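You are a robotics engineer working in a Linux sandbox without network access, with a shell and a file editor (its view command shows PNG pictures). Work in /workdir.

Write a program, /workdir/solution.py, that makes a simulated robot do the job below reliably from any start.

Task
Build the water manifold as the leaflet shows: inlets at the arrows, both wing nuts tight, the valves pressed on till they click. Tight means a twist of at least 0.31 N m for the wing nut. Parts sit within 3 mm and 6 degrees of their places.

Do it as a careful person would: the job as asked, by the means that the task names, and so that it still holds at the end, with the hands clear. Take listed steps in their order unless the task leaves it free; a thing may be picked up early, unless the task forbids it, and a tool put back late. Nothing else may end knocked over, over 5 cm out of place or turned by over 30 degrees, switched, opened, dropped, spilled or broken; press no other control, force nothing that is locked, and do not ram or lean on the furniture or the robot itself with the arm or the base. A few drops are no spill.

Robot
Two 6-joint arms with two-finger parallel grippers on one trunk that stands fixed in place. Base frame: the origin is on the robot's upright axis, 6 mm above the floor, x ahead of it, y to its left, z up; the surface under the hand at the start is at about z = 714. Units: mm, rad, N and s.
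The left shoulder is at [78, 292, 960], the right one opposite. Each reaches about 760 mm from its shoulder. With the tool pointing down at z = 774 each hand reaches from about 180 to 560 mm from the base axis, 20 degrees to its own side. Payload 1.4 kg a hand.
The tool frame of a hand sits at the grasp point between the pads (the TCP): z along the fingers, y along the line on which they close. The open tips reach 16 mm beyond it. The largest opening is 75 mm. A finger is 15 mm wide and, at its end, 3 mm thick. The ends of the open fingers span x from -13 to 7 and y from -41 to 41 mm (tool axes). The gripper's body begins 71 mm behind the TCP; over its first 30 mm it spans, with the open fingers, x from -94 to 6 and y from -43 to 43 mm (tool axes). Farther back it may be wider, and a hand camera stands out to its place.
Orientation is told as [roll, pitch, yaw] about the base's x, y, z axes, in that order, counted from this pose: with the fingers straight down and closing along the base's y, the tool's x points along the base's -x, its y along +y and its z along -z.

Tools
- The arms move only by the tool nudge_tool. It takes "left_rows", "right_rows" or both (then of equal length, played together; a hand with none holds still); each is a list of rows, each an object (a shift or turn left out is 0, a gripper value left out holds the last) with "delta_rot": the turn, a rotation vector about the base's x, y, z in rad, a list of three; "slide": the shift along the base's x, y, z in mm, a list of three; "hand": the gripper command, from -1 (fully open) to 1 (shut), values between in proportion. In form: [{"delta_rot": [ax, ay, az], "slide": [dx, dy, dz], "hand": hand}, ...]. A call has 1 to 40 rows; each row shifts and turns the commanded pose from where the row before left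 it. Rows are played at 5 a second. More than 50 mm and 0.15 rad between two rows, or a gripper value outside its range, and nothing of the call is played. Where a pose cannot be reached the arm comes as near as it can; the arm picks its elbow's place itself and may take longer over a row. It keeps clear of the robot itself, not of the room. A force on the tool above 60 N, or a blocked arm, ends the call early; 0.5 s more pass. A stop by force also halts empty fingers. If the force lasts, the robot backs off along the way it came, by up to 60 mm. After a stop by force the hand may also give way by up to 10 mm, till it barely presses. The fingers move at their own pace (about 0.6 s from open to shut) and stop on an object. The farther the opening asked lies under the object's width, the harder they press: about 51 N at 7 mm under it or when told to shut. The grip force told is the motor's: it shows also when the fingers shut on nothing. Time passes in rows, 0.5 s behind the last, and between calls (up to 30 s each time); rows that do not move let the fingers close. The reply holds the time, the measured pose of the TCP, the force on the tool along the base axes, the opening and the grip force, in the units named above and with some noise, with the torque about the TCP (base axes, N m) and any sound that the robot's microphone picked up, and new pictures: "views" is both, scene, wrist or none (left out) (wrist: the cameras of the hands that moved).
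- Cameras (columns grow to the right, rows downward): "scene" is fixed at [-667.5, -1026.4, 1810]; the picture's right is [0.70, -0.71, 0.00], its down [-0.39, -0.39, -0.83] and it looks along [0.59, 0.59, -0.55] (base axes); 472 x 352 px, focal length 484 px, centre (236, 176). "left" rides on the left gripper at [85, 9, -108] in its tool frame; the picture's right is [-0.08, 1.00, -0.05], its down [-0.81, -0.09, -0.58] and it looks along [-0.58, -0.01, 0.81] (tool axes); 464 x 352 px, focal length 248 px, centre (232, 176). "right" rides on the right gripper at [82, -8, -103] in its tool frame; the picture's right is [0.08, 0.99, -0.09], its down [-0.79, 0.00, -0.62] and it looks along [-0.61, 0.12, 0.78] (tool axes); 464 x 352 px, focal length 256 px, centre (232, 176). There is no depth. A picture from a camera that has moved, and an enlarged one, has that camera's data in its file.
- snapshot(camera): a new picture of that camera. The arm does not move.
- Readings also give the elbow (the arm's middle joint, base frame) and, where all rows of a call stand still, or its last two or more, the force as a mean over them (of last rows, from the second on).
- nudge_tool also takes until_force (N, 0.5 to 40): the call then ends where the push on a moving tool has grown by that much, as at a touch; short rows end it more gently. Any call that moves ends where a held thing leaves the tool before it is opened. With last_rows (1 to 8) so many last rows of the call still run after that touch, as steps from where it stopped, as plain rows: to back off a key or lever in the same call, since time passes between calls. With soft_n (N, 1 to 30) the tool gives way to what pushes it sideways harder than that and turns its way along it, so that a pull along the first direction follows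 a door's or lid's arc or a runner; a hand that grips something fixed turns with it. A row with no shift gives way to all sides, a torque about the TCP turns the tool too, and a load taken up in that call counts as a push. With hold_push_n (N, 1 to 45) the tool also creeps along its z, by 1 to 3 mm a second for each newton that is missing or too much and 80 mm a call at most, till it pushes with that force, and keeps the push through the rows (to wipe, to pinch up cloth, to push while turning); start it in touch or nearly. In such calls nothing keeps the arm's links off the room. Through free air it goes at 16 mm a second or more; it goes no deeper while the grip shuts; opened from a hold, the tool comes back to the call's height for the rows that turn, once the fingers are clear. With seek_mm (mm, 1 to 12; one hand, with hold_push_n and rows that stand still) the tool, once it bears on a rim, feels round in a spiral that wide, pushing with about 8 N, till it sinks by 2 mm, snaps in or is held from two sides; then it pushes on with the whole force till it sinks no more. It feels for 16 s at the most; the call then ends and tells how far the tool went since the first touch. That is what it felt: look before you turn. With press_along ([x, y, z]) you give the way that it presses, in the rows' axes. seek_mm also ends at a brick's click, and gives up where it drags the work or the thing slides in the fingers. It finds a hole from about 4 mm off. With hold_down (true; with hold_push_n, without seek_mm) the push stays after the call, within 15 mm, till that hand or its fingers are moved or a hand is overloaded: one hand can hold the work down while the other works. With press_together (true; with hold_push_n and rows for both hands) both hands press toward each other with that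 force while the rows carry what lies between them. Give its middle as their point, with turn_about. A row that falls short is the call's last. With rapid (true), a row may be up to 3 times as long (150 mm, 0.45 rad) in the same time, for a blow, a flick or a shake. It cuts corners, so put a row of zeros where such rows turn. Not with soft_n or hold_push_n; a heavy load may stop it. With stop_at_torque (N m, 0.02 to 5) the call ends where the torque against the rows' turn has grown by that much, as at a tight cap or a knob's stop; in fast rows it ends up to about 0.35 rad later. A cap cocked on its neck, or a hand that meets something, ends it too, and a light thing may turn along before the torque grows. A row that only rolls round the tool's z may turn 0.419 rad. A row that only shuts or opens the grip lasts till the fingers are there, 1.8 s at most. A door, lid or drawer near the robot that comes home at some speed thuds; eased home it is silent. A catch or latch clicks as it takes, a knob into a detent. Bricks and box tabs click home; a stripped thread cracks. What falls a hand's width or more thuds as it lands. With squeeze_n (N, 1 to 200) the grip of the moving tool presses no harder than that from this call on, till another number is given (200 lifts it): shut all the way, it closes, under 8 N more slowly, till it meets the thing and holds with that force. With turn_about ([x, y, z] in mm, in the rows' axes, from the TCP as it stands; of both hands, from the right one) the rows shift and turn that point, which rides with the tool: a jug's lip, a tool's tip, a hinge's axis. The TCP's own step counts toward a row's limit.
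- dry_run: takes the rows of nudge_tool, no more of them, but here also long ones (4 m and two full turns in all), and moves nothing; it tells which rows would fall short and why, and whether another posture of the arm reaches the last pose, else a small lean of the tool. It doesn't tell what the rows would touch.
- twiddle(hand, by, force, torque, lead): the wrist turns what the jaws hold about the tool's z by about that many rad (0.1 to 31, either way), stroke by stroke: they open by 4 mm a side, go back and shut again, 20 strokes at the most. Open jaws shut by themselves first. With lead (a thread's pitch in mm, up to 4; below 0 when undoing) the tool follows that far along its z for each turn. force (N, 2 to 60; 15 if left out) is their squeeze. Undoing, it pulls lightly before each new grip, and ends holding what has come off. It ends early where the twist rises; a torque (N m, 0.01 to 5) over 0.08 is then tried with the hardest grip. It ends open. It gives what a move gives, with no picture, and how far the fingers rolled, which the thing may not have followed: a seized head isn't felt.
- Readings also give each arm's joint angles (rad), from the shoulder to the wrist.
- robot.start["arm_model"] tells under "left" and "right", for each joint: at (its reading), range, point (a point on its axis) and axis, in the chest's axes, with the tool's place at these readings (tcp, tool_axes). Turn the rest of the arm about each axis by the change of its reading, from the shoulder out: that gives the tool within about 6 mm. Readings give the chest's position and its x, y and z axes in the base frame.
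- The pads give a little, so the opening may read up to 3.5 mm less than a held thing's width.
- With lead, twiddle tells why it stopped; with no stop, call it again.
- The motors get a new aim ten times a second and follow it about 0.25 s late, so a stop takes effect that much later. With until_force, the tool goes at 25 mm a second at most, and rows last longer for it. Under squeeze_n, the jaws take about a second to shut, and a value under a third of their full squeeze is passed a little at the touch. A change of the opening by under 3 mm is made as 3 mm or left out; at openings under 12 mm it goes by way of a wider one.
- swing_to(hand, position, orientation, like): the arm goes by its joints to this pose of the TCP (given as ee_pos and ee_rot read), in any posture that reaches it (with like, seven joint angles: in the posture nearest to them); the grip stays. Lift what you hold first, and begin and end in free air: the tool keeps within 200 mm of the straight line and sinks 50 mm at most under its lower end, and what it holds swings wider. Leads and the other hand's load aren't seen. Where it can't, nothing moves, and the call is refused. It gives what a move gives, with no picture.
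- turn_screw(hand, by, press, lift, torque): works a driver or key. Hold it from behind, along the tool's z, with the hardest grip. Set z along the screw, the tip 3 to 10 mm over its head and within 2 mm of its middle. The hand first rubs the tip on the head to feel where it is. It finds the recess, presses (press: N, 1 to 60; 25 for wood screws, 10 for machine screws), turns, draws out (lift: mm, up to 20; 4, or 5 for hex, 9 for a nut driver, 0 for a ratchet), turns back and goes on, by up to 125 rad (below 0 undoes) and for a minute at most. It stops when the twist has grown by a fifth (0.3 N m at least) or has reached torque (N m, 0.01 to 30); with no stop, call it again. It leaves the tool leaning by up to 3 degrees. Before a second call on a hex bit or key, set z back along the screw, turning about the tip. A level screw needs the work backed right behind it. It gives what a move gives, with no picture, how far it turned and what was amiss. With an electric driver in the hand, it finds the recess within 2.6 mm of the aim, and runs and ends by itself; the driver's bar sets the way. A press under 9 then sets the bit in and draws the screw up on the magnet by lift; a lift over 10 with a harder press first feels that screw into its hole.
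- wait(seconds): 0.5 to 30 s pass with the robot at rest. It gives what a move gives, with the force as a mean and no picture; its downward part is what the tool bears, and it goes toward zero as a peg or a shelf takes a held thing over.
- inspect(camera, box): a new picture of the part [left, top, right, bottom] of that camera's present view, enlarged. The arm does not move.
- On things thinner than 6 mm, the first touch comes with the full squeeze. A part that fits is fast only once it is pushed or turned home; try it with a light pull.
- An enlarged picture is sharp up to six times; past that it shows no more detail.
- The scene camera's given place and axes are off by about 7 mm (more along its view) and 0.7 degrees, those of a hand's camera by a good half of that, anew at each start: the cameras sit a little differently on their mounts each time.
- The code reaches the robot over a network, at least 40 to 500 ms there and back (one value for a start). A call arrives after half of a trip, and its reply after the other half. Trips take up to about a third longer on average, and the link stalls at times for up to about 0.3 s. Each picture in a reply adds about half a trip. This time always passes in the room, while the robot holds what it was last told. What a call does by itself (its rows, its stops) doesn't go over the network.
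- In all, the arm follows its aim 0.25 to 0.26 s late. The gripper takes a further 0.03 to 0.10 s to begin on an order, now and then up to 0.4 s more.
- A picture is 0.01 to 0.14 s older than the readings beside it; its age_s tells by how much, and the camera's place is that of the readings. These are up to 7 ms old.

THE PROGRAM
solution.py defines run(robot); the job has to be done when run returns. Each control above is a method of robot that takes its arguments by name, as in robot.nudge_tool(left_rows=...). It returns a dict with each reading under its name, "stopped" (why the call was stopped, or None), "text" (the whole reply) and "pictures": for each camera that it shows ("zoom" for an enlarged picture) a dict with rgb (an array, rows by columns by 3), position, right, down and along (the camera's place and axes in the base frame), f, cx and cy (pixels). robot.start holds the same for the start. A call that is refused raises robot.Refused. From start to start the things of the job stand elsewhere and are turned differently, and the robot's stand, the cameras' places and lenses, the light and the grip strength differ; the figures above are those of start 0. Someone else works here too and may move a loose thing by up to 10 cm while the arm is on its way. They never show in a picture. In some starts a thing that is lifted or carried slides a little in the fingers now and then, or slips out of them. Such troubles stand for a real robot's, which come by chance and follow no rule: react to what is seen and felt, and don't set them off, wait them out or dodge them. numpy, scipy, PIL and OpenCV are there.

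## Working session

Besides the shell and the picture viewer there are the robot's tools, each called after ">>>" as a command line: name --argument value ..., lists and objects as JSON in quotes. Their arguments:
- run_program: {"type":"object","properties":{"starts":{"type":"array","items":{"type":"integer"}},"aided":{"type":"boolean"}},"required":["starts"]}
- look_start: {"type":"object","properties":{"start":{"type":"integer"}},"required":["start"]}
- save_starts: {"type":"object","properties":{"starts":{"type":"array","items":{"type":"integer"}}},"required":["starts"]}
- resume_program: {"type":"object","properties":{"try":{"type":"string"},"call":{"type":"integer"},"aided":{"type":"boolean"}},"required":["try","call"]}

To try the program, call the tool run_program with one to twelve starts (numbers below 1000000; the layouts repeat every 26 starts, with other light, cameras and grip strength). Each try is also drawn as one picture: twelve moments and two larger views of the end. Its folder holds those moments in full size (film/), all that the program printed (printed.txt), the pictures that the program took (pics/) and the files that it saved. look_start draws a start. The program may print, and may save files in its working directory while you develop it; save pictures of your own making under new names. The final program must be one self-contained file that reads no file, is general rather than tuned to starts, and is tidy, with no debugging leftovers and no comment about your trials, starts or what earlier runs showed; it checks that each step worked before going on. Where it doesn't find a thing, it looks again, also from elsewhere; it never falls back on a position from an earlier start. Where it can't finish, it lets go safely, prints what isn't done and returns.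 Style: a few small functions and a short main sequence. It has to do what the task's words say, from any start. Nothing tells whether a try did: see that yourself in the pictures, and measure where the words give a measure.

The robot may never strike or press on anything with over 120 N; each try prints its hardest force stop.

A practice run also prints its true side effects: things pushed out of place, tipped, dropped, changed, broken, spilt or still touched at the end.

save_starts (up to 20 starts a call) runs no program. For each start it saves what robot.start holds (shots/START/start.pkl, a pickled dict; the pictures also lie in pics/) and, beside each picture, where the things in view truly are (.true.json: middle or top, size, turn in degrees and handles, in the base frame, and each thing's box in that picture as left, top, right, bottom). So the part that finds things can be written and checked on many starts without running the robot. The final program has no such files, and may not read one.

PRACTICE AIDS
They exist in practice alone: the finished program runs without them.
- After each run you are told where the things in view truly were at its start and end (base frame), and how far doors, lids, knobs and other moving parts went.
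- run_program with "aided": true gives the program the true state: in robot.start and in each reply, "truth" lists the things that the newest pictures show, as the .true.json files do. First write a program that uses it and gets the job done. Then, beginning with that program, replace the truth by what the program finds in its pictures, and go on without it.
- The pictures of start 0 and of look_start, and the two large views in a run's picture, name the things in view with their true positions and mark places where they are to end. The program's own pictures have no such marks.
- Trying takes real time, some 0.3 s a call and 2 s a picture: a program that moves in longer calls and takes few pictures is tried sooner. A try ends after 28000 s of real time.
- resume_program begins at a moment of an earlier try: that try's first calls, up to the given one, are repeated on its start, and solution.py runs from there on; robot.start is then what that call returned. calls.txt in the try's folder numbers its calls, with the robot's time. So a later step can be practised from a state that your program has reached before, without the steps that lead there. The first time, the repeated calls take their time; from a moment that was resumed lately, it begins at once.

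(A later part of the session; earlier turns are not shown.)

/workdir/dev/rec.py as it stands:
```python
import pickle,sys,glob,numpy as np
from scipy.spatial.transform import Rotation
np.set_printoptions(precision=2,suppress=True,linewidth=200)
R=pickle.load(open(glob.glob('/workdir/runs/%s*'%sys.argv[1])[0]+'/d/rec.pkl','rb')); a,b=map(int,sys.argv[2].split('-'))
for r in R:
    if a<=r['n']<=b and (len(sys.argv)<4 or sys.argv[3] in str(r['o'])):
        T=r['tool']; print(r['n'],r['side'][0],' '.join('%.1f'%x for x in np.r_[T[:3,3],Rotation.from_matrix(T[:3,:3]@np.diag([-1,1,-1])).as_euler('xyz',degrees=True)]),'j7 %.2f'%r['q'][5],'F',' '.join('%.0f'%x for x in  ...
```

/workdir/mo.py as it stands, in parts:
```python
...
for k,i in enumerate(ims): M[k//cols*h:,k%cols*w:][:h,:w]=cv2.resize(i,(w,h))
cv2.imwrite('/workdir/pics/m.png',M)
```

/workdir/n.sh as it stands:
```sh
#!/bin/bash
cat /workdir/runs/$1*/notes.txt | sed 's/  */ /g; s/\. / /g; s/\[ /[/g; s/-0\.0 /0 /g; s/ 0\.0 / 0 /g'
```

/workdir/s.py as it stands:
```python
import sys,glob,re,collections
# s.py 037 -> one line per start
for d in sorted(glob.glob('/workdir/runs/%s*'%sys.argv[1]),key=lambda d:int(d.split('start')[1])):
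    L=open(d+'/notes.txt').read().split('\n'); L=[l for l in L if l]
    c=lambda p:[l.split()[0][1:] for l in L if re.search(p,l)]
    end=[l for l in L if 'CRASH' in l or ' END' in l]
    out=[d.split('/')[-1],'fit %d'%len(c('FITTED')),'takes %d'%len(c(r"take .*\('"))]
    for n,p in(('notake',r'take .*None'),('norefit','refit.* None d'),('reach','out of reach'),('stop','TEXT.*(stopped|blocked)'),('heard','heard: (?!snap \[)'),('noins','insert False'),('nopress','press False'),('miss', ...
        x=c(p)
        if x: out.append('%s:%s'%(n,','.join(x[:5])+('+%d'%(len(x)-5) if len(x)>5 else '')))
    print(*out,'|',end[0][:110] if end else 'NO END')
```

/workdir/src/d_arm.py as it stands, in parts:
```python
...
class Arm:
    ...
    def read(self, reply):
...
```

>>> run_program --starts '[1,2,3,4,5,6,7,8,9,10,11,12]'

```text
start 1: the program ran to its end; ended at 1102 s after 577 calls; force stops 0; side effects: none; picture: runs/037_start1/film.png
truly, at the start (base frame, mm): red manifold bar middle [489.0, 123.0, 750.0], turned -177.0 degrees; blue manifold bar middle [512.0, -286.0, 750.0], turned -177.0 degrees; clamp strap middle [530.0, 195.0, 740.0], turned 81.0 degrees; clamp strap middle [560.0, -341.0, 740.0], turned -95.0 degrees; wing nut middle [422.0, 320.0, 719.0], turned 93.0 degrees; wing nut middle [393.0, -363.0, 734.0], turned -30.0 degrees; red valve middle [504.0, 277.0, 736.0], turned 57.0 degrees; red valve middle [561.0, 306.0, 725.0], turned 124.0 degrees; blue valve middle [552.0, -384.0, 754.0], turned -70.0 degrees; blue valve middle [610.0, -380.0, 754.0], turned -99.0 degrees; work light middle [266.0, -767.0, 881.0], turned -41.0 degrees
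truly, at the end (base frame, mm): red manifold bar middle [542.0, -70.0, 773.0], turned -87.0 degrees; blue manifold bar middle [458.0, -75.0, 773.0], turned -87.0 degrees; clamp strap middle [494.0, 13.0, 781.0], turned 94.0 degrees; clamp strap middle [507.0, -176.0, 781.0], turned -87.0 degrees; wing nut middle [495.0, 13.0, 796.0], turned -142.0 degrees; wing nut middle [374.0, -413.0, 721.0], turned -59.0 degrees; red valve middle [504.0, 277.0, 736.0], turned 56.0 degrees; red valve middle [561.0, 306.0, 724.0], turned 121.0 degrees; blue valve middle [552.0, -384.0, 754.0], turned -70.0 degrees; blue valve middle [610.0, -380.0, 754.0], turned -99.0 degrees; manifold backboard middle [501.0, -81.0, 762.0], turned -87.0 degrees; manifold job board middle [501.0, -81.0, 724.0], turned -87.0 degrees

start 2: the program ran to its end; ended at 1782 s after 1127 calls; force stops 0; side effects: none; picture: runs/037_start2/film.png
truly, at the start (base frame, mm): red manifold bar middle [421.0, 71.0, 755.0], turned 175.0 degrees; blue manifold bar middle [384.0, -338.0, 755.0], turned 175.0 degrees; clamp strap middle [489.0, 109.0, 745.0], turned -95.0 degrees; clamp strap middle [428.0, -404.0, 742.0], turned -73.0 degrees; wing nut middle [352.0, 250.0, 724.0], turned -111.0 degrees; wing nut middle [291.0, -407.0, 739.0], turned 7.0 degrees; red valve middle [422.0, 272.0, 727.0], turned 93.0 degrees; red valve middle [498.0, 238.0, 734.0], turned 106.0 degrees; blue valve middle [399.0, -473.0, 759.0], turned -98.0 degrees; blue valve middle [457.0, -466.0, 759.0], turned -82.0 degrees; manifold backboard middle [402.0, -134.0, 767.0], turned -95.0 degrees; manifold job board middle [402.0, -134.0, 729.0], turned -95.0 degrees
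truly, at the end (base frame, mm): red manifold bar middle [445.0, -130.0, 778.0], turned -95.0 degrees; blue manifold bar middle [362.0, -121.0, 778.0], turned -95.0 degrees; clamp strap middle [413.0, -39.0, 785.0], turned -96.0 degrees; clamp strap middle [393.0, -228.0, 785.0], turned -96.0 degrees; wing nut middle [412.0, -39.0, 800.0], turned -89.0 degrees; wing nut middle [394.0, -228.0, 800.0], turned -37.0 degrees; red valve middle [444.0, -92.0, 816.0], turned -95.0 degrees; red valve middle [435.0, -182.0, 816.0], turned -96.0 degrees; blue valve middle [361.0, -84.0, 816.0], turned -96.0 degrees; blue valve middle [352.0, -173.0, 816.0], turned -96.0 degrees

start 3: the program ran to its end; ended at 1820 s after 1075 calls; force stops 0; side effects: none; picture: runs/037_start3/film.png
truly, at the start (base frame, mm): red manifold bar middle [511.0, 264.0, 760.0], turned -174.0 degrees; blue manifold bar middle [555.0, -144.0, 760.0], turned -174.0 degrees; clamp strap middle [531.0, 322.0, 749.0], turned 98.0 degrees; clamp strap middle [601.0, -193.0, 749.0], turned 90.0 degrees; wing nut middle [416.0, 373.0, 743.0], turned 152.0 degrees; wing nut middle [529.0, -248.0, 743.0], turned -143.0 degrees; red valve middle [538.0, 442.0, 731.0], turned -85.0 degrees; red valve middle [586.0, 451.0, 738.0], turned 110.0 degrees; blue valve middle [603.0, -230.0, 763.0], turned -80.0 degrees; blue valve middle [746.0, -266.0, 731.0], turned 160.0 degrees; work light middle [334.0, -637.0, 890.0], turned -38.0 degrees
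truly, at the end (base frame, mm): red manifold bar middle [586.0, 20.0, 783.0], turned -83.0 degrees; blue manifold bar middle [502.0, 9.0, 783.0], turned -83.0 degrees; clamp strap middle [534.0, 101.0, 790.0], turned 97.0 degrees; clamp strap middle [556.0, -89.0, 790.0], turned 97.0 degrees; wing nut middle [533.0, 101.0, 804.0], turned -30.0 degrees; wing nut middle [557.0, -88.0, 805.0], turned -59.0 degrees; red valve middle [538.0, 442.0, 731.0], turned -85.0 degrees; red valve middle [585.0, 454.0, 731.0], turned 152.0 degrees; blue valve middle [620.0, -282.0, 763.0], turned -79.0 degrees; blue valve middle [746.0, -266.0, 731.0], turned 160.0 degrees; manifold backboard middle [545.0, 6.0, 771.0], turned -83.0 degrees; manifold job board middle [545.0, 7.0, 734.0], turned -83.0 degrees

start 4: the program ran to its end; ended at 498 s after 273 calls; force stops 0; side effects: none; picture: runs/037_start4/film.png
truly, at the start (base frame, mm): red manifold bar middle [416.0, 129.0, 761.0], turned -176.0 degrees; blue manifold bar middle [443.0, -280.0, 761.0], turned -176.0 degrees; clamp strap middle [452.0, 204.0, 750.0], turned 92.0 degrees; clamp strap middle [497.0, -331.0, 750.0], turned -92.0 degrees; wing nut middle [348.0, 297.0, 730.0], turned -123.0 degrees; wing nut middle [359.0, -329.0, 745.0], turned -25.0 degrees; red valve middle [423.0, 276.0, 747.0], turned -6.0 degrees; red valve middle [470.0, 313.0, 732.0], turned 116.0 degrees; blue valve middle [472.0, -407.0, 764.0], turned -99.0 degrees; blue valve middle [549.0, -439.0, 744.0], turned -87.0 degrees; manifold backboard middle [429.0, -75.0, 772.0], turned -86.0 degrees; manifold job board middle [429.0, -75.0, 735.0], turned -86.0 degrees; manifold leaflet middle [702.0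, -159.0, 855.0], turned -83.0 degrees
truly, at the end (base frame, mm): red manifold bar middle [471.0, -63.0, 784.0], turned -86.0 degrees; blue manifold bar middle [387.0, -70.0, 784.0], turned -86.0 degrees; clamp strap middle [423.0, 20.0, 791.0], turned 93.0 degrees; clamp strap middle [435.0, -169.0, 791.0], turned -87.0 degrees; wing nut middle [436.0, -169.0, 812.0], turned -34.0 degrees; blue valve middle [472.0, -407.0, 764.0], turned -99.0 degrees; blue valve middle [549.0, -440.0, 744.0], turned -88.0 degrees; manifold backboard middle [430.0, -75.0, 772.0], turned -86.0 degrees; manifold job board middle [429.0, -75.0, 735.0], turned -86.0 degrees; manifold leaflet middle [702.0, -159.0, 855.0], turned -83.0 degrees

start 5: the program ran to its end; ended at 632 s after 336 calls; force stops 0; side effects: none; picture: runs/037_start5/film.png
truly, at the start (base frame, mm): red manifold bar middle [520.0, 107.0, 765.0], turned 179.0 degrees; blue manifold bar middle [511.0, -303.0, 765.0], turned 179.0 degrees; clamp strap middle [567.0, 155.0, 755.0], turned 81.0 degrees; clamp strap middle [555.0, -361.0, 755.0], turned -77.0 degrees; wing nut middle [454.0, 213.0, 749.0], turned 8.0 degrees; wing nut middle [425.0, -355.0, 749.0], turned 127.0 degrees; red valve middle [495.0, 299.0, 737.0], turned 175.0 degrees; red valve middle [584.0, 226.0, 752.0], turned 178.0 degrees; blue valve middle [549.0, -398.0, 769.0], turned -77.0 degrees; blue valve middle [674.0, -406.0, 737.0], turned -20.0 degrees; work light middle [229.0, -764.0, 895.0], turned -45.0 degrees
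truly, at the end (base frame, mm): red manifold bar middle [408.0, -86.0, 742.0], turned -98.0 degrees; blue manifold bar middle [545.0, -351.0, 765.0], turned 174.0 degrees; clamp strap middle [638.0, 103.0, 755.0], turned 76.0 degrees; clamp strap middle [583.0, -410.0, 755.0], turned -81.0 degrees; wing nut middle [528.0, 171.0, 749.0], turned 3.0 degrees; wing nut middle [452.0, -390.0, 749.0], turned 122.0 degrees; red valve middle [495.0, 299.0, 737.0], turned 175.0 degrees; red valve middle [661.0, 174.0, 752.0], turned 174.0 degrees; blue valve middle [575.0, -449.0, 769.0], turned -82.0 degrees; blue valve middle [687.0, -406.0, 737.0], turned 1.0 degrees; manifold backboard middle [567.0, -147.0, 776.0], turned -96.0 degrees; manifold job board middle [566.0, -147.0, 739.0], turned -96.0 degrees

start 6: the program ran to its end; ended at 1271 s after 704 calls; force stops 0; side effects: none; picture: runs/037_start6/film.png
truly, at the start (base frame, mm): red manifold bar middle [410.0, 222.0, 752.0], turned -175.0 degrees; blue manifold bar middle [444.0, -186.0, 752.0], turned -175.0 degrees; clamp strap middle [446.0, 276.0, 742.0], turned -76.0 degrees; clamp strap middle [500.0, -227.0, 742.0], turned 96.0 degrees; wing nut middle [287.0, 323.0, 736.0], turned -103.0 degrees; wing nut middle [394.0, -252.0, 736.0], turned 143.0 degrees; red valve middle [411.0, 325.0, 739.0], turned 37.0 degrees; red valve middle [501.0, 403.0, 724.0], turned -78.0 degrees; blue valve middle [499.0, -282.0, 756.0], turned -63.0 degrees; blue valve middle [539.0, -389.0, 724.0], turned 74.0 degrees; work light middle [210.0, -673.0, 883.0], turned -39.0 degrees; manifold backboard middle [427.0, 18.0, 764.0], turned -85.0 degrees; manifold job board middle [427.0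, 18.0, 726.0], turned -85.0 degrees
truly, at the end (base frame, mm): red manifold bar middle [468.0, 30.0, 775.0], turned -86.0 degrees; blue manifold bar middle [385.0, 24.0, 775.0], turned -85.0 degrees; clamp strap middle [420.0, 114.0, 783.0], turned -86.0 degrees; clamp strap middle [434.0, -76.0, 783.0], turned 95.0 degrees; wing nut middle [420.0, 113.0, 797.0], turned -99.0 degrees; wing nut middle [379.0, -250.0, 736.0], turned 158.0 degrees; red valve middle [411.0, 325.0, 739.0], turned 37.0 degrees; red valve middle [501.0, 403.0, 724.0], turned -79.0 degrees; blue valve middle [499.0, -282.0, 756.0], turned -63.0 degrees; blue valve middle [539.0, -389.0, 724.0], turned 74.0 degrees; manifold backboard middle [427.0, 19.0, 764.0], turned -85.0 degrees; manifold job board middle [427.0, 18.0, 726.0], turned -85.0 degrees; manifold leaflet middle [681.0, 152.0, 847.0], turned -85.0 degrees; work light middle [210.0, -673.0, 883.0], turned -39.0 degrees

start 7: the program ran to its end; ended at 311 s after 190 calls; force stops 0; side effects: mf red is still touched; picture: runs/037_start7/film.png
truly, at the start (base frame, mm): red manifold bar middle [528.0, 140.0, 756.0], turned -175.0 degrees; blue manifold bar middle [564.0, -269.0, 756.0], turned -175.0 degrees; clamp strap middle [565.0, 220.0, 745.0], turned 129.0 degrees; clamp strap middle [618.0, -311.0, 745.0], turned 96.0 degrees; wing nut middle [425.0, 261.0, 740.0], turned -111.0 degrees; wing nut middle [484.0, -331.0, 740.0], turned -171.0 degrees; red valve middle [476.0, 332.0, 727.0], turned 168.0 degrees; red valve middle [545.0, 354.0, 727.0], turned -69.0 degrees; blue valve middle [585.0, -402.0, 759.0], turned -70.0 degrees; blue valve middle [684.0, -436.0, 727.0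], turned -81.0 degrees; manifold backboard middle [546.0, -64.0, 767.0], turned -85.0 degrees; manifold job board middle [546.0, -64.0, 730.0], turned -85.0 degrees; work light middle [333.0, -757.0, 886.0], turned -39.0 degrees
truly, at the end (base frame, mm): red manifold bar middle [602.0, -46.0, 832.0], turned -84.0 degrees; blue manifold bar middle [564.0, -269.0, 756.0], turned -175.0 degrees; clamp strap middle [552.0, 242.0, 737.0], turned 114.0 degrees; clamp strap middle [618.0, -311.0, 745.0], turned 96.0 degrees; wing nut middle [424.0, 259.0, 739.0], turned -111.0 degrees; wing nut middle [487.0, -331.0, 739.0], turned -171.0 degrees; red valve middle [476.0, 332.0, 727.0], turned 168.0 degrees; red valve middle [545.0, 354.0, 727.0], turned -69.0 degrees; blue valve middle [585.0, -401.0, 759.0], turned -70.0 degrees; blue valve middle [684.0, -436.0, 727.0], turned -81.0 degrees; manifold backboard middle [546.0, -64.0, 767.0], turned -85.0 degrees; manifold job board middle [546.0, -64.0, 730.0], turned -85.0 degrees; manifold leaflet middle [801.0, -109.0, 850.0], turned -84.0 degrees; work light switch middle [320.0, -774.0, 1064.0], turned to 25.0 degrees (shut -25.0, open 25.0)
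truly, parts that move: work light switch turns from -25 (shut) to 25 (open) degrees: 25 at the start, 25 to 25 on the way, 25 at the end

start 8: the program ran to its end; ended at 609 s after 359 calls; force stops 0; side effects: none; picture: runs/037_start8/film.png
truly, at the start (base frame, mm): red manifold bar middle [442.0, -228.0, 754.0], turned 179.0 degrees; blue manifold bar middle [447.0, 181.0, 754.0], turned 179.0 degrees; clamp strap middle [473.0, 244.0, 743.0], turned 101.0 degrees; clamp strap middle [457.0, -289.0, 742.0], turned 97.0 degrees; wing nut middle [376.0, 307.0, 738.0], turned -27.0 degrees; wing nut middle [357.0, -318.0, 738.0], turned 14.0 degrees; red valve middle [490.0, 371.0, 725.0], turned -35.0 degrees; red valve middle [595.0, 365.0, 725.0], turned 25.0 degrees; blue valve middle [468.0, -362.0, 757.0], turned -96.0 degrees; blue valve middle [630.0, -342.0, 725.0], turned 160.0 degrees; manifold backboard middle [445.0, -24.0, 765.0], turned -91.0 degrees; manifold job board middle [445.0, -24.0, 728.0], turned -91.0 degrees
truly, at the end (base frame, mm): red manifold bar middle [487.0, -15.0, 777.0], turned -91.0 degrees; blue manifold bar middle [403.0, -16.0, 777.0], turned -91.0 degrees; clamp strap middle [445.0, 71.0, 784.0], turned 89.0 degrees; clamp strap middle [442.0, -118.0, 784.0], turned 89.0 degrees; wing nut middle [443.0, -119.0, 803.0], turned -50.0 degrees; red valve middle [490.0, 371.0, 725.0], turned -35.0 degrees; red valve middle [595.0, 365.0, 725.0], turned 25.0 degrees; blue valve middle [468.0, -362.0, 757.0], turned -96.0 degrees; blue valve middle [630.0, -342.0, 725.0], turned 160.0 degrees; manifold backboard middle [444.0, -24.0, 765.0], turned -91.0 degrees; manifold job board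 middle [445.0, -24.0, 728.0], turned -91.0 degrees; manifold leaflet middle [692.0, -57.0, 848.0], turned -91.0 degrees

start 9: the program ran to its end; ended at 1801 s after 970 calls; force stops 0; side effects: none; picture: runs/037_start9/film.png
truly, at the start (base frame, mm): red manifold bar middle [526.0, -217.0, 750.0], turned -178.0 degrees; blue manifold bar middle [512.0, 192.0, 750.0], turned -178.0 degrees; clamp strap middle [533.0, 255.0, 739.0], turned 102.0 degrees; clamp strap middle [573.0, -273.0, 739.0], turned -88.0 degrees; wing nut middle [424.0, 332.0, 734.0], turned -91.0 degrees; wing nut middle [496.0, -351.0, 736.0], turned -147.0 degrees; red valve middle [535.0, 387.0, 721.0], turned -50.0 degrees; red valve middle [596.0, 371.0, 721.0], turned -117.0 degrees; blue valve middle [560.0, -333.0, 753.0], turned -88.0 degrees; blue valve middle [668.0, -328.0, 733.0], turned 36.0 degrees; work light middle [269.0, -693.0, 880.0], turned -42.0 degrees
truly, at the end (base frame, mm): red manifold bar middle [561.0, -4.0, 772.0], turned -88.0 degrees; blue manifold bar middle [477.0, -5.0, 772.0], turned -88.0 degrees; clamp strap middle [516.0, 83.0, 780.0], turned 92.0 degrees; clamp strap middle [522.0, -108.0, 780.0], turned -88.0 degrees; wing nut middle [516.0, 82.0, 794.0], turned -69.0 degrees; wing nut middle [522.0, -108.0, 794.0], turned -179.0 degrees; red valve middle [558.0, -57.0, 810.0], turned -87.0 degrees; red valve middle [555.0, 33.0, 810.0], turned -88.0 degrees; blue valve middle [474.0, -58.0, 810.0], turned -88.0 degrees; blue valve middle [672.0, -329.0, 731.0], turned 42.0 degrees; manifold backboard middle [519.0, -13.0, 761.0], turned -88.0 degrees; manifold job board middle [519.0, -13.0, 724.0],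 turned -88.0 degrees; manifold leaflet middle [790.0, -4.0, 844.0], turned -87.0 degrees

start 10: the program ran to its end; ended at 1511 s after 859 calls; force stops 0; side effects: none; picture: runs/037_start10/film.png
truly, at the start (base frame, mm): red manifold bar middle [516.0, 119.0, 753.0], turned 177.0 degrees; blue manifold bar middle [495.0, -290.0, 753.0], turned 177.0 degrees; clamp strap middle [561.0, 164.0, 743.0], turned 95.0 degrees; clamp strap middle [516.0, -347.0, 743.0], turned 89.0 degrees; wing nut middle [460.0, 258.0, 737.0], turned 101.0 degrees; wing nut middle [418.0, -329.0, 737.0], turned 164.0 degrees; red valve middle [553.0, 214.0, 741.0], turned 55.0 degrees; red valve middle [599.0, 303.0, 725.0], turned 151.0 degrees; blue valve middle [515.0, -424.0, 757.0], turned -104.0 degrees; blue valve middle [588.0, -396.0, 757.0], turned -83.0 degrees; work light middle [199.0, -742.0, 884.0], turned -47.0 degrees
truly, at the end (base frame, mm): red manifold bar middle [547.0, -80.0, 776.0], turned -93.0 degrees; blue manifold bar middle [463.0, -75.0, 776.0], turned -93.0 degrees; clamp strap middle [509.0, 10.0, 784.0], turned 87.0 degrees; clamp strap middle [500.0, -180.0, 784.0], turned 87.0 degrees; wing nut middle [510.0, 10.0, 800.0], turned -166.0 degrees; wing nut middle [500.0, -180.0, 798.0], turned -37.0 degrees; red valve middle [553.0, 216.0, 740.0], turned 32.0 degrees; red valve middle [353.0, -38.0, 725.0], turned -33.0 degrees; blue valve middle [515.0, -424.0, 757.0], turned -104.0 degrees; blue valve middle [588.0, -395.0, 757.0], turned -83.0 degrees; manifold backboard middle [505.0, -85.0, 765.0], turned -93.0 degrees; manifold job board middle [505.0, -85.0, 727.0], turned -93.0 degrees; manifold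 leaflet middle [754.0, -112.0, 848.0], turned -93.0 degrees

start 11: the program ran to its end; ended at 742 s after 441 calls; force stops 0; side effects: none; picture: runs/037_start11/film.png
truly, at the start (base frame, mm): red manifold bar middle [408.0, 257.0, 764.0], turned -179.0 degrees; blue manifold bar middle [413.0, -153.0, 764.0], turned -179.0 degrees; clamp strap middle [430.0, 306.0, 754.0], turned 86.0 degrees; clamp strap middle [459.0, -209.0, 754.0], turned 90.0 degrees; wing nut middle [367.0, 424.0, 733.0], turned -151.0 degrees; wing nut middle [324.0, -229.0, 748.0], turned -165.0 degrees; red valve middle [411.0, 361.0, 751.0], turned -45.0 degrees; red valve middle [526.0, 433.0, 739.0], turned 115.0 degrees; blue valve middle [393.0, -256.0, 751.0], turned -169.0 degrees; blue valve middle [536.0, -283.0, 750.0], turned 80.0 degrees; manifold backboard middle [410.0, 52.0, 776.0], turned -89.0 degrees; manifold job board middle [410.0, 52.0, 738.0], turned -89.0 degrees
truly, at the end (base frame, mm): red manifold bar middle [452.0, 59.0, 787.0], turned -90.0 degrees; blue manifold bar middle [368.0, 60.0, 787.0], turned -89.0 degrees; clamp strap middle [410.0, 147.0, 795.0], turned 90.0 degrees; clamp strap middle [410.0, -44.0, 795.0], turned 91.0 degrees; wing nut middle [411.0, -43.0, 810.0], turned -42.0 degrees; red valve middle [411.0, 361.0, 751.0], turned -44.0 degrees; red valve middle [527.0, 433.0, 739.0], turned 116.0 degrees; blue valve middle [393.0, -256.0, 751.0], turned -168.0 degrees; blue valve middle [537.0, -283.0, 750.0], turned 80.0 degrees; manifold backboard middle [410.0, 52.0, 776.0], turned -89.0 degrees; manifold job board middle [410.0, 52.0, 738.0], turned -89.0 degrees; manifold leaflet middle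 [672.0, 143.0, 859.0], turned -87.0 degrees

start 12: the program ran to its end; ended at 1532 s after 913 calls; force stops 0; side effects: none; picture: runs/037_start12/film.png
truly, at the start (base frame, mm): red manifold bar middle [416.0, 204.0, 763.0], turned -177.0 degrees; blue manifold bar middle [436.0, -206.0, 763.0], turned -177.0 degrees; clamp strap middle [458.0, 263.0, 753.0], turned 93.0 degrees; clamp strap middle [487.0, -276.0, 750.0], turned 106.0 degrees; wing nut middle [364.0, 292.0, 747.0], turned 96.0 degrees; wing nut middle [331.0, -293.0, 747.0], turned 22.0 degrees; red valve middle [436.0, 360.0, 749.0], turned 65.0 degrees; red valve middle [559.0, 311.0, 735.0], turned 7.0 degrees; blue valve middle [462.0, -342.0, 767.0], turned -106.0 degrees; blue valve middle [583.0, -305.0, 747.0], turned 9.0 degrees; manifold backboard middle [426.0, -1.0, 774.0], turned -87.0 degrees; manifold job board middle [426.0, -1.0, 737.0], turned -87.0 degrees; work light middle [186.0, -685.0, 893.0], turned -41.0 degrees
truly, at the end (base frame, mm): red manifold bar middle [476.0, 1.0, 786.0], turned -88.0 degrees; blue manifold bar middle [392.0, -3.0, 786.0], turned -88.0 degrees; clamp strap middle [430.0, 87.0, 793.0], turned 92.0 degrees; clamp strap middle [437.0, -103.0, 793.0], turned 92.0 degrees; wing nut middle [431.0, 87.0, 808.0], turned -74.0 degrees; wing nut middle [437.0, -103.0, 808.0], turned -117.0 degrees; red valve middle [470.0, 38.0, 824.0], turned -87.0 degrees; red valve middle [569.0, 311.0, 735.0], turned 10.0 degrees; blue valve middle [466.0, -350.0, 767.0], turned -107.0 degrees; blue valve middle [595.0, -310.0, 745.0], turned 16.0 degrees; manifold backboard middle [434.0, -8.0, 774.0], turned -88.0 degrees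; manifold job board middle [434.0, -8.0, 737.0], turned -88.0 degrees; manifold leaflet middle [693.0, 37.0, 857.0], turned -87.0 degrees; work light middle [186.0, -685.0, 893.0], turned -41.0 degrees
```

```bash
cd /workdir; python3 s.py 037 2>/dev/null
```

```text
037_start1 fit 4 takes 7 notake:577,577,577,577,577+5 norefit:198 stop:231,280 miss:341,496,506,516 slip:231,280 | #577 t1095 CRASH Trouble('a wing nut could not be fitted') 
037_start2 fit 10 takes 17 norefit:256 stop:594 miss:703 slip:594 | #1127 t1782 END
037_start3 fit 5 takes 9 norefit:762,762,762,788,845+9 miss:582,618,684,737,747+1 | #1075 t1815 CRASH Trouble('a wing nut was not found') 
037_start4 fit 4 takes 6 | #273 t498 CRASH Trouble('a wing nut jams above its strap') 
037_start5 fit 0 takes 1 notake:66,336,336,336,336+8 norefit:61,62,88,91,94+18 noins:175 | #336 t618 CRASH Trouble('a red bar could not be fitted') 
037_start6 fit 4 takes 8 notake:53,53,53,53,53 stop:270 slip:270 | #704 t1271 CRASH Trouble('a wing nut does not get tight') 
037_start7 fit 0 takes 5 stop:97 slip:97 | #190 t311 CRASH Trouble('no place for the red bar could be reached') 
037_start8 fit 4 takes 7 reach:104,106 stop:206,222,223 slip:206,222,223 | #359 t609 CRASH Trouble('a wing nut jams above its strap') 
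037_start9 fit 9 takes 14 notake:546,970,970,970,970+10 norefit:78,310,534 reach:197 miss:636 | #970 t1800 CRASH Trouble('a blue valve could not be fitted') 
037_start10 fit 6 takes 13 notake:522,859,859,859,859+7 stop:856 miss:607 slip:856 | #859 t1511 CRASH Trouble('a red valve could not be fitted') 
037_start11 fit 5 takes 7 notake:440,441,441,441,441+9 | #441 t742 CRASH Trouble('a wing nut could not be fitted') 
037_start12 fit 7 takes 12 notake:913,913,913,913,913+9 norefit:66,264 stop:267,319 slip:267,319 | #913 t1531 CRASH Trouble('a red valve could not be fitted') 
```

```bash
cd /workdir; cat > v.sh <<'EOF'
#!/bin/bash
# v.sh RUN a b [pattern-to-drop]
./n.sh $1/ 2>/dev/null | awk -v a=$2 -v b=$3 '{n=substr($1,2)+0} n>=a&&n<=b' | grep -v " sight [lr]${4:+\|$4}" | sed 's/ t[0-9]* / /; s/wing nut/nut/' | cut -c1-${W:-140}
EOF
chmod +x v.sh; sed -i 's#runs/$1\*/notes.txt#runs/$1/notes.txt#' n.sh; ./v.sh 037_start4 236 273; python3 dev/rec.py 037_start4 258-273; ./v.sh 037_start8 300 359;  python3 dev/rec.py 037_start8 346-359
```

```text
#240 take nut ('right', '[0.7 0 18.0 -179.4 0.1 180.0]', 14.8, 13.7, '[-72.6 -317.2 61.1 179.0 1.5 177.5]')
#241 sight failed
#242 refit nut [-72.6 -316.5 44.1 2.7 -1.9 -4.9] d [0.3 0.1 1.0 1.0 -0.6 -2.4] 0.88
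#242 dest [0.0 -95.2 65.0 0 0.0 0.0] -48 0.0
#245 refit nut [-1.9 -93.4 109.2 -0.2 -0.2 -0.1] d [-0.1 0 0.5 0.1 -0.3 -0.8] 0.77
#245 dest [0.0 -95.2 65.0 0 0.0 0.0] -48 0.0
#248 refit nut [3.5 -96.3 74.8 -0.3 2.2 0.3] d [-0.4 0 0.1 -0.4 3.2 0.3] 0.86
#254 lower [0.4 -0.6 1.1 0.1 0.1 -0.2] [-0.7 1 2 ]
#254 insert True [0.4 -0.6 1.1 0.1 0.1 -0.2]
#260 refit nut [-1.5 -95.2 66.4 0.8 3.8 -0.6] d [-1.9 0.6 0.3 0.7 3.7 -0.5] 0.67
#270 stroke -15>-60 0.72 14.1 z 66.1
#273 CRASH Trouble('a nut jams above its strap') 
258 r 2.8 -94.7 130.5 -1.3 -2.4 2.7 j7 0.25 F -1 -0 -2 Mz -0.04 
261 r 0.6 -93.1 109.4 -0.3 -0.3 105.6 j7 -1.43 F 3 1 -0 Mz -0.04 
262 r 0.8 -93.0 109.5 -0.3 -0.3 105.7 j7 -1.43 F 5 1 -1 Mz -0.03 
265 r 0.2 -95.0 86.6 0.1 -0.4 0.9 j7 0.27 F 4 2 -1 Mz 0.06 
266 r -2.5 -95.5 79.4 -0.1 0.3 0.5 j7 0.27 F -0 -0 2 Mz 0.03 
267 r -2.3 -95.5 75.5 -0.2 0.7 0.5 j7 0.27 F -4 -2 1 Mz 0.03 
268 r -0.3 -95.0 75.1 -0.0 0.2 0.5 j7 0.27 F 5 1 -1 Mz 0.02 
269 r -0.2 -95.1 75.1 -0.1 0.1 0.5 j7 0.27 F 3 0 -0 Mz 0.00  200
270 r -0.4 -94.6 75.9 0.1 -0.2 -40.2 j7 0.92 F 7 1 0 Mz 0.72 
272 r -0.7 -94.9 76.0 -0.0 -0.3 -40.3 j7 0.92 F -2 0 0 Mz 0.01 
273 r 0.3 -94.6 106.5 -0.2 -0.2 -40.3 j7 0.92 F -0 1 -2 Mz -0.08 
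#306 wiggle [-1.4 -96.9 71.1 0.4 -0.1 119.8]
#308 wiggle [-1.1 -95.4 66.5 0.2 -0.5 119.9]
#309 lower [-0.7 0.2 1.3 0.3 0.3 -0.1] [-1.3 -1.3 3.4]
#309 insert True [-0.7 0.2 1.3 0.3 0.3 -0.1]
#315 refit nut [-0.6 -94.3 67.3 -0.7 0.8 119.2] d [0.1 0.7 1.0 -0.7 -1.4 -0.7] 0.78
#329 stroke 93>-90 0.14 14.1 z 66.1
#342 stroke 91>-90 0.14 14.1 z 66.0
#356 stroke 93>-78 0.73 14.1 z 65.4
#359 CRASH Trouble('a nut jams above its strap') 
348 r 0.6 -95.7 86.3 -0.1 0.0 117.7 j7 -1.53 F 4 4 0 Mz -0.02 
349 r 0.2 -96.0 77.3 0.0 0.0 117.4 j7 -1.52 F 1 0 2 Mz 0.06 
350 r 0.3 -96.0 77.3 -0.0 0.0 117.3 j7 -1.52 F 0 -0 3 Mz 0.06  200
351 r -0.1 -95.0 76.8 0.1 0.1 72.9 j7 -0.78 F -6 -4 1 Mz 0.06 
352 r -1.9 -95.2 77.7 -0.1 0.1 29.2 j7 -0.07 F -7 -3 0 Mz 0.21 
353 r -1.9 -94.2 75.7 -0.2 0.2 -14.0 j7 0.62 F 5 2 0 Mz 0.47 
354 r -2.0 -94.2 75.9 -0.2 -0.3 -26.0 j7 0.81 F 6 3 -0 Mz 0.50 
355 r -2.3 -94.1 75.8 -0.2 -0.3 -36.9 j7 0.99 F 6 3 -0 Mz 0.62 
356 r -2.1 -93.8 75.9 -0.2 -0.3 -48.9 j7 1.19 F 6 2 -1 Mz 0.73 
358 r -2.4 -94.0 75.9 -0.2 -0.3 -48.9 j7 1.19 F -1 0 0 Mz -0.01 
359 r -2.8 -93.9 104.6 -0.2 -0.3 -48.9 j7 1.19 F -0 -0 -3 Mz 0.00 
```

```bash
cd /workdir; for s in 1 3 6 10 2 9 12 11; do echo "== $s"; ./n.sh 037_start$s | grep "stroke\|FITTED wing" | awk '{if($3=="FITTED")printf "OK\n"; else printf "%s %s %s z%s%s| ", $1,$4,$5,$8,($6>14.6||$6<13)?" o"$6:""}' | sed 's/>-90//g'; echo; done | cut -c1-900; ./n.sh 037_start4 | grep "take strap" | cut -c1-90
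```

```text
== 1
#331 67 0.12 z66.3| #341 80>80 None z66.2 o26.9| #355 80 0.12 z65.6| #367 85 0.13 z65.8| #381 85 0.13 z65.5| #394 80 0.13 z64.5| #408 84 0.13 z63.9| #422 79 0.13 z63.5| #436 84 0.14 z62.9| #451 91 0.14 z62.6| #460 -71 0.14 z62.3| #473 91 0.14 z61.9| #486 97 0.15 z61.4| #496 69>69 None z61.3 o21.6| #506 73>73 None z61.1 o23.0| #516 73>73 None z60.9 o24.4| 
== 3
#310 100 0.08 z65.4| #322 89 0.12 z65.4| #335 93 0.13 z65.1| #347 89 0.13 z64.4| #359 90 0.13 z64.0| #372 93 0.13 z63.4| #386 89 0.13 z62.9| #399 90 0.13 z62.4| #413 95 0.13 z61.6| #426 90 0.13 z61.5| #439 94 0.13 z61.0| #452 88 0.18 z60.7| #466 88>-38 0.75 z60.4| OK
#558 67 0.1 z65.8| #572 71 0.1 z65.5| #582 68>68 None z65.1 o5.0| #594 -42 0.12 z64.7| #608 104 0.14 z64.3| #618 -54>-54 None z63.7 o17.4| #631 101 0.14 z63.4 o4.3| #646 94 0.14 z63.1| #660 66 0.14 z62.9| #674 71 0.14 z62.6| #684 67>67 None z62.1 o4.7| #698 59 0.14 z61.9| #713 95 0.14 z61.4| #727 69 0.14 z61.1| #737 91>91 None z61.1 o3.7| #747 60>60 None z62.9 o0| #757 95>95 None z60.3 o0| 
== 6
#370 32 0.11 z65.7| #382 89 0.11 z65.6| #395 93 0.11 z65.5| #408 91 0.11 z65.1| #421 91 0.13 z64.6| #435 91 0.13 z64.1| #448 90 0.13 z63.7| #461 91 0.13 z63.3| #474 91 0.13 z62.7| #487 91 0.13 z62.9| #500 91 0.13 z62.1| #512 89 0.13 z61.5| #527 93 0.48 z61.0| #537 -69 0.38 z60.8| #547 -70 0.3 z60.5| #557 -70 0.3 z60.3| #567 -70 0.3 z60.2| #577 -70 0.31 z60.3| #588 -70 0.3 z59.9| #599 -70 0.3 z60.0| #610 -70 0.35 z60.1| #620 -71 0.3 z60.1| #630 -70 0.3 z59.9| #640 -70 0.3 z60.1| #650 -71 0.3 z59.9| #660 -71 0.3 z59.9| #670 -71 0.3 z60.0| #681 -71 0.3 z59.9| #691 -71 0.3 z59.9| #701 -71 0.3 z60.0| 
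== 10
#343 71 0.07 z65.9| #356 94 0.09 z65.8| #370 85 0.09 z65.4| #383 91 0.1 z64.8| #395 84 0.1 z64.2| #408 100 0.11 z63.9| #420 85 0.11 z63.5| #434 60 0.11 z63.2| #447 106 0.11 z62.9| #461 91 0.11 z63.9| #475 86 0.13 z62.9| #488 95 0.13 z62.1| #505 65>-76 0.78 z61.2| OK
#597 105 0.09 z66.2| #607 79>79 None z65.5 o23.1| #631 101 0.3 z65.4| #656 85 0.3 z65.4| #681 85 0.3 z65.0| #705 85 0.3 z64.5| #730 78 0.3 z63.8| #753 83 0.3 z63.5| #778 79 0.3 z62.8| #790 83>47 0.71 z62.4 o15.0| OK

== 2
#283 66 0.1 z65.9| #295 74 0.1 z65.4| #308 104 0.38 z65.2| #332 96 0.3 z64.9| #355 87 0.3 z64.2| #367 -47 0.3 z63.4| #390 73 0.3 z63.5| #414 93 0.3 z64.7| #437 87 0.3 z63.8| #459 73 0.3 z63.2| #485 108 0.3 z62.3| #508 87 0.3 z61.6| #530 67 0.3 z60.9| #554 108>-72 0.76 z60.9| OK
#679 -9 0.11 z66.4| #693 89 0.11 z66.5| #703 92>92 None z66.3 o29.4| #717 92 0.12 z66.1| #730 92 0.19 z66.1| #744 92 0.19 z65.9| #759 91 0.19 z65.5| #772 91 0.19 z64.8| #785 91 0.19 z64.6| #799 91 0.19 z64.2| #812 91 0.19 z63.8| #826 91 0.19 z63.3| #840 91 0.19 z62.8| #857 91 0.3 z62.3| #871 104>32 0.71 z61.9| OK

== 9
#353 100 0.1 z66.1| #365 86 0.1 z66.1| #378 94 0.1 z65.9| #391 87 0.11 z65.1| #404 93 0.11 z64.8 o12.9| #416 72 0.12 z64.0| #428 89 0.12 z63.9| #442 90 0.12 z63.4 o12.9| #456 105 0.12 z62.8 o12.9| #465 -70 0.12 z62.5| #477 90 0.12 z62.2| #490 99 0.12 z62.0| #502 72 0.13 z61.6 o12.9| #511 -68 0.2 z61.2| #527 88>-50 0.78 z60.9 o12.9| OK
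#636 79>79 None z65.9 o29.4| #650 77 0.11 z65.9| #665 90 0.12 z65.6| #677 90 0.12 z65.4| #690 90 0.12 z64.9| #703 96 0.13 z64.5| #716 92 0.13 z64.0| #728 84 0.15 z63.5 o12.9| #741 107 0.15 z62.9| #753 90 0.15 z62.5| #766 100 0.15 z61.9| #779 93 0.15 z61.5| #793 88 0.15 z61.1| #811 93>-69 0.75 z60.7 o12.9| OK

== 12
#378 75 0.1 z66.3| #393 90 0.1 z66.0| #406 90 0.1 z65.7| #419 90 0.1 z65.2| #432 90 0.11 z64.8| #445 91 0.11 z64.3| #460 91 0.11 z63.8| #474 91 0.11 z63.3| #488 91 0.11 z62.9| #502 88 0.11 z62.5| #517 92 0.11 z61.9| #530 108 0.11 z61.3| #546 93>-69 0.73 z60.9| OK
#618 -25 0.07 z65.9| #632 90 0.07 z65.9| #645 90 0.12 z65.2| #660 93 0.12 z64.9| #675 93 0.12 z64.8| #688 92 0.12 z64.2| #700 89 0.12 z63.7| #715 93 0.12 z63.3| #727 90 0.12 z62.8| #740 94 0.12 z62.3| #755 92 0.12 z61.8| #769 92 0.12 z61.2| #783 90 0.24 z60.9| #794 -69 0.27 z60.6| #806 -68 0.27 z60.4| #824 106>10 0.75 z60.4| OK

== 11
#300 -37 0.14 z65.7| #312 89 0.14 z65.7| #325 90 0.14 z65.5| #337 90 0.14 z64.7| #351 97 0.14 z64.7| #365 85 0.14 z64.1| #379 91 0.14 z63.4| #392 91 0.14 z62.9| #405 91 0.14 z62.5| #420 91 0.14 z62.2| #437 90>-84 0.75 z62.2| OK

#149 t306 take strap ('left', '[-3.4 0 16.2 179.8 -0.4 -179.7]', 16.0, 15.2, '[41.1 277.5 
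#183 t360 take strap ('right', '[-0.2 0 18.2 -180.0 0.1 -0.0]', 16.0, 15.2, '[42.4 -260.9 
```

```bash
cd /workdir; python3 dev/rec.py 037_start1 331-343; python3 dev/rec.py 037_start3 572-584; ls runs/037_start1/pics | wc -l; ls runs/037_start1/pics | tail -3; cat > mp.py <<'EOF'
import sys,glob,cv2,numpy as np,re
# mp.py run:n,n run:a-b ... -> raw pictures of those calls
ims=[]
for a in sys.argv[1:]:
    run,ns=a.split(':'); want=[k for x in ns.split(',') for k in range(int(x.split('-')[0]),int(x.split('-')[-1])+1)]
    d='/workdir/runs/'+run; calls=[int(m) for m in re.findall(r'^#(\d+) (?:snapshot|inspect)',open(d+'/calls.log').read(),re.M)]
    fs=sorted(glob.glob(d+'/pics/*.png'),key=lambda f:int(f.split('/')[-1].split('_')[0]))[-len(calls):]
    for n,f in zip(calls,fs):
        if n in want: im=cv2.imread(f); im=((im/255.)**.75*255).astype(np.uint8); cv2.putText(im,'%s %d'%(run[4:],n),(3,12),0,0.45,(0,255,255),1); ims.append(im)
cols=3 if len(ims)<=6 else 4
if cols==4: ims=[cv2.resize(i,(348,264),interpolation=cv2.INTER_AREA) for i in ims]
h,w=ims[0].shape[:2]; M=np.zeros((-(-len(ims)//cols)*h,min(cols,len(ims))*w,3),np.uint8)
for k,i in enumerate(ims): M[k//cols*h:,k%cols*w:][:h,:w]=cv2.resize(i,(w,h))
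cv2.imwrite('/workdir/pics/m.png',M)
EOF
python3 mp.py 037_start1:335-336,491,501 037_start3:576-577,613,742 037_start9:630-631 037_start2:698 037_start6:542
```

```text
331 r -2.0 -95.8 85.6 0.3 -0.1 126.1 j7 -1.47 F -3 -3 1 Mz 0.03 
332 r -1.1 -96.2 79.6 0.6 -0.0 126.1 j7 -1.47 F -1 -1 0 Mz 0.04 
333 r -0.1 -95.8 79.3 0.3 -0.0 126.0 j7 -1.47 F -1 -1 1 Mz -0.04  200
334 r -1.0 -96.7 79.3 0.3 0.2 81.2 j7 -0.72 F -6 -4 0 Mz 0.08 
335 r -1.6 -96.0 78.8 0.0 0.2 36.5 j7 -0.00 F -6 -3 0 Mz 0.09 
336 r -1.6 -95.1 78.8 -0.0 0.1 -8.2 j7 0.71 F 4 3 2 Mz 0.07 
337 r -1.0 -94.9 78.7 0.0 -0.1 -53.0 j7 1.46 F 2 3 0 Mz 0.07 
339 r -0.8 -94.7 78.9 0.0 -0.1 -53.2 j7 1.46 F -0 0 0 Mz -0.04 
340 r -0.4 -97.1 83.2 -0.2 0.1 125.9 j7 -1.47 F 4 4 -1 Mz -0.06 
343 r 0.5 -94.8 86.6 -0.2 -0.0 132.6 j7 -1.59 F 3 3 -0 Mz -0.05 
572 r -2.3 -95.3 78.0 7.1 0.0 -65.8 j7 1.45 F -5 -2 3 Mz 0.06 
574 r 5.5 -92.5 80.3 8.9 -0.1 -66.1 j7 1.45 F 6 3 2 Mz 0.01 
575 r -5.2 -75.7 74.1 -8.4 -2.7 114.9 j7 -1.52 F -6 -1 1 Mz -0.21 
578 r -4.8 -80.8 82.4 -10.5 -6.3 93.0 j7 -1.14 F -5 -0 -2 Mz -0.01 
579 r -2.7 -81.3 82.4 -11.1 -6.4 92.9 j7 -1.14 F 4 9 2 Mz -0.17 
580 r -3.7 -82.0 80.9 -10.8 -6.3 92.9 j7 -1.14 F -2 7 5 Mz -0.24 
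581 r -3.9 -83.1 80.9 -10.7 -6.2 92.8 j7 -1.14 F 1 12 6 Mz -0.31 
582 r -1.8 -88.4 79.5 -10.7 -5.3 94.1 j7 -1.17 F -2 8 2 Mz -0.04  200
584 r 5.7 -85.6 82.5 -12.6 -5.7 94.6 j7 -1.18 F -1 -0 1 Mz -0.02 
370
632_zoom.png
633_zoom.json
633_zoom.png
```

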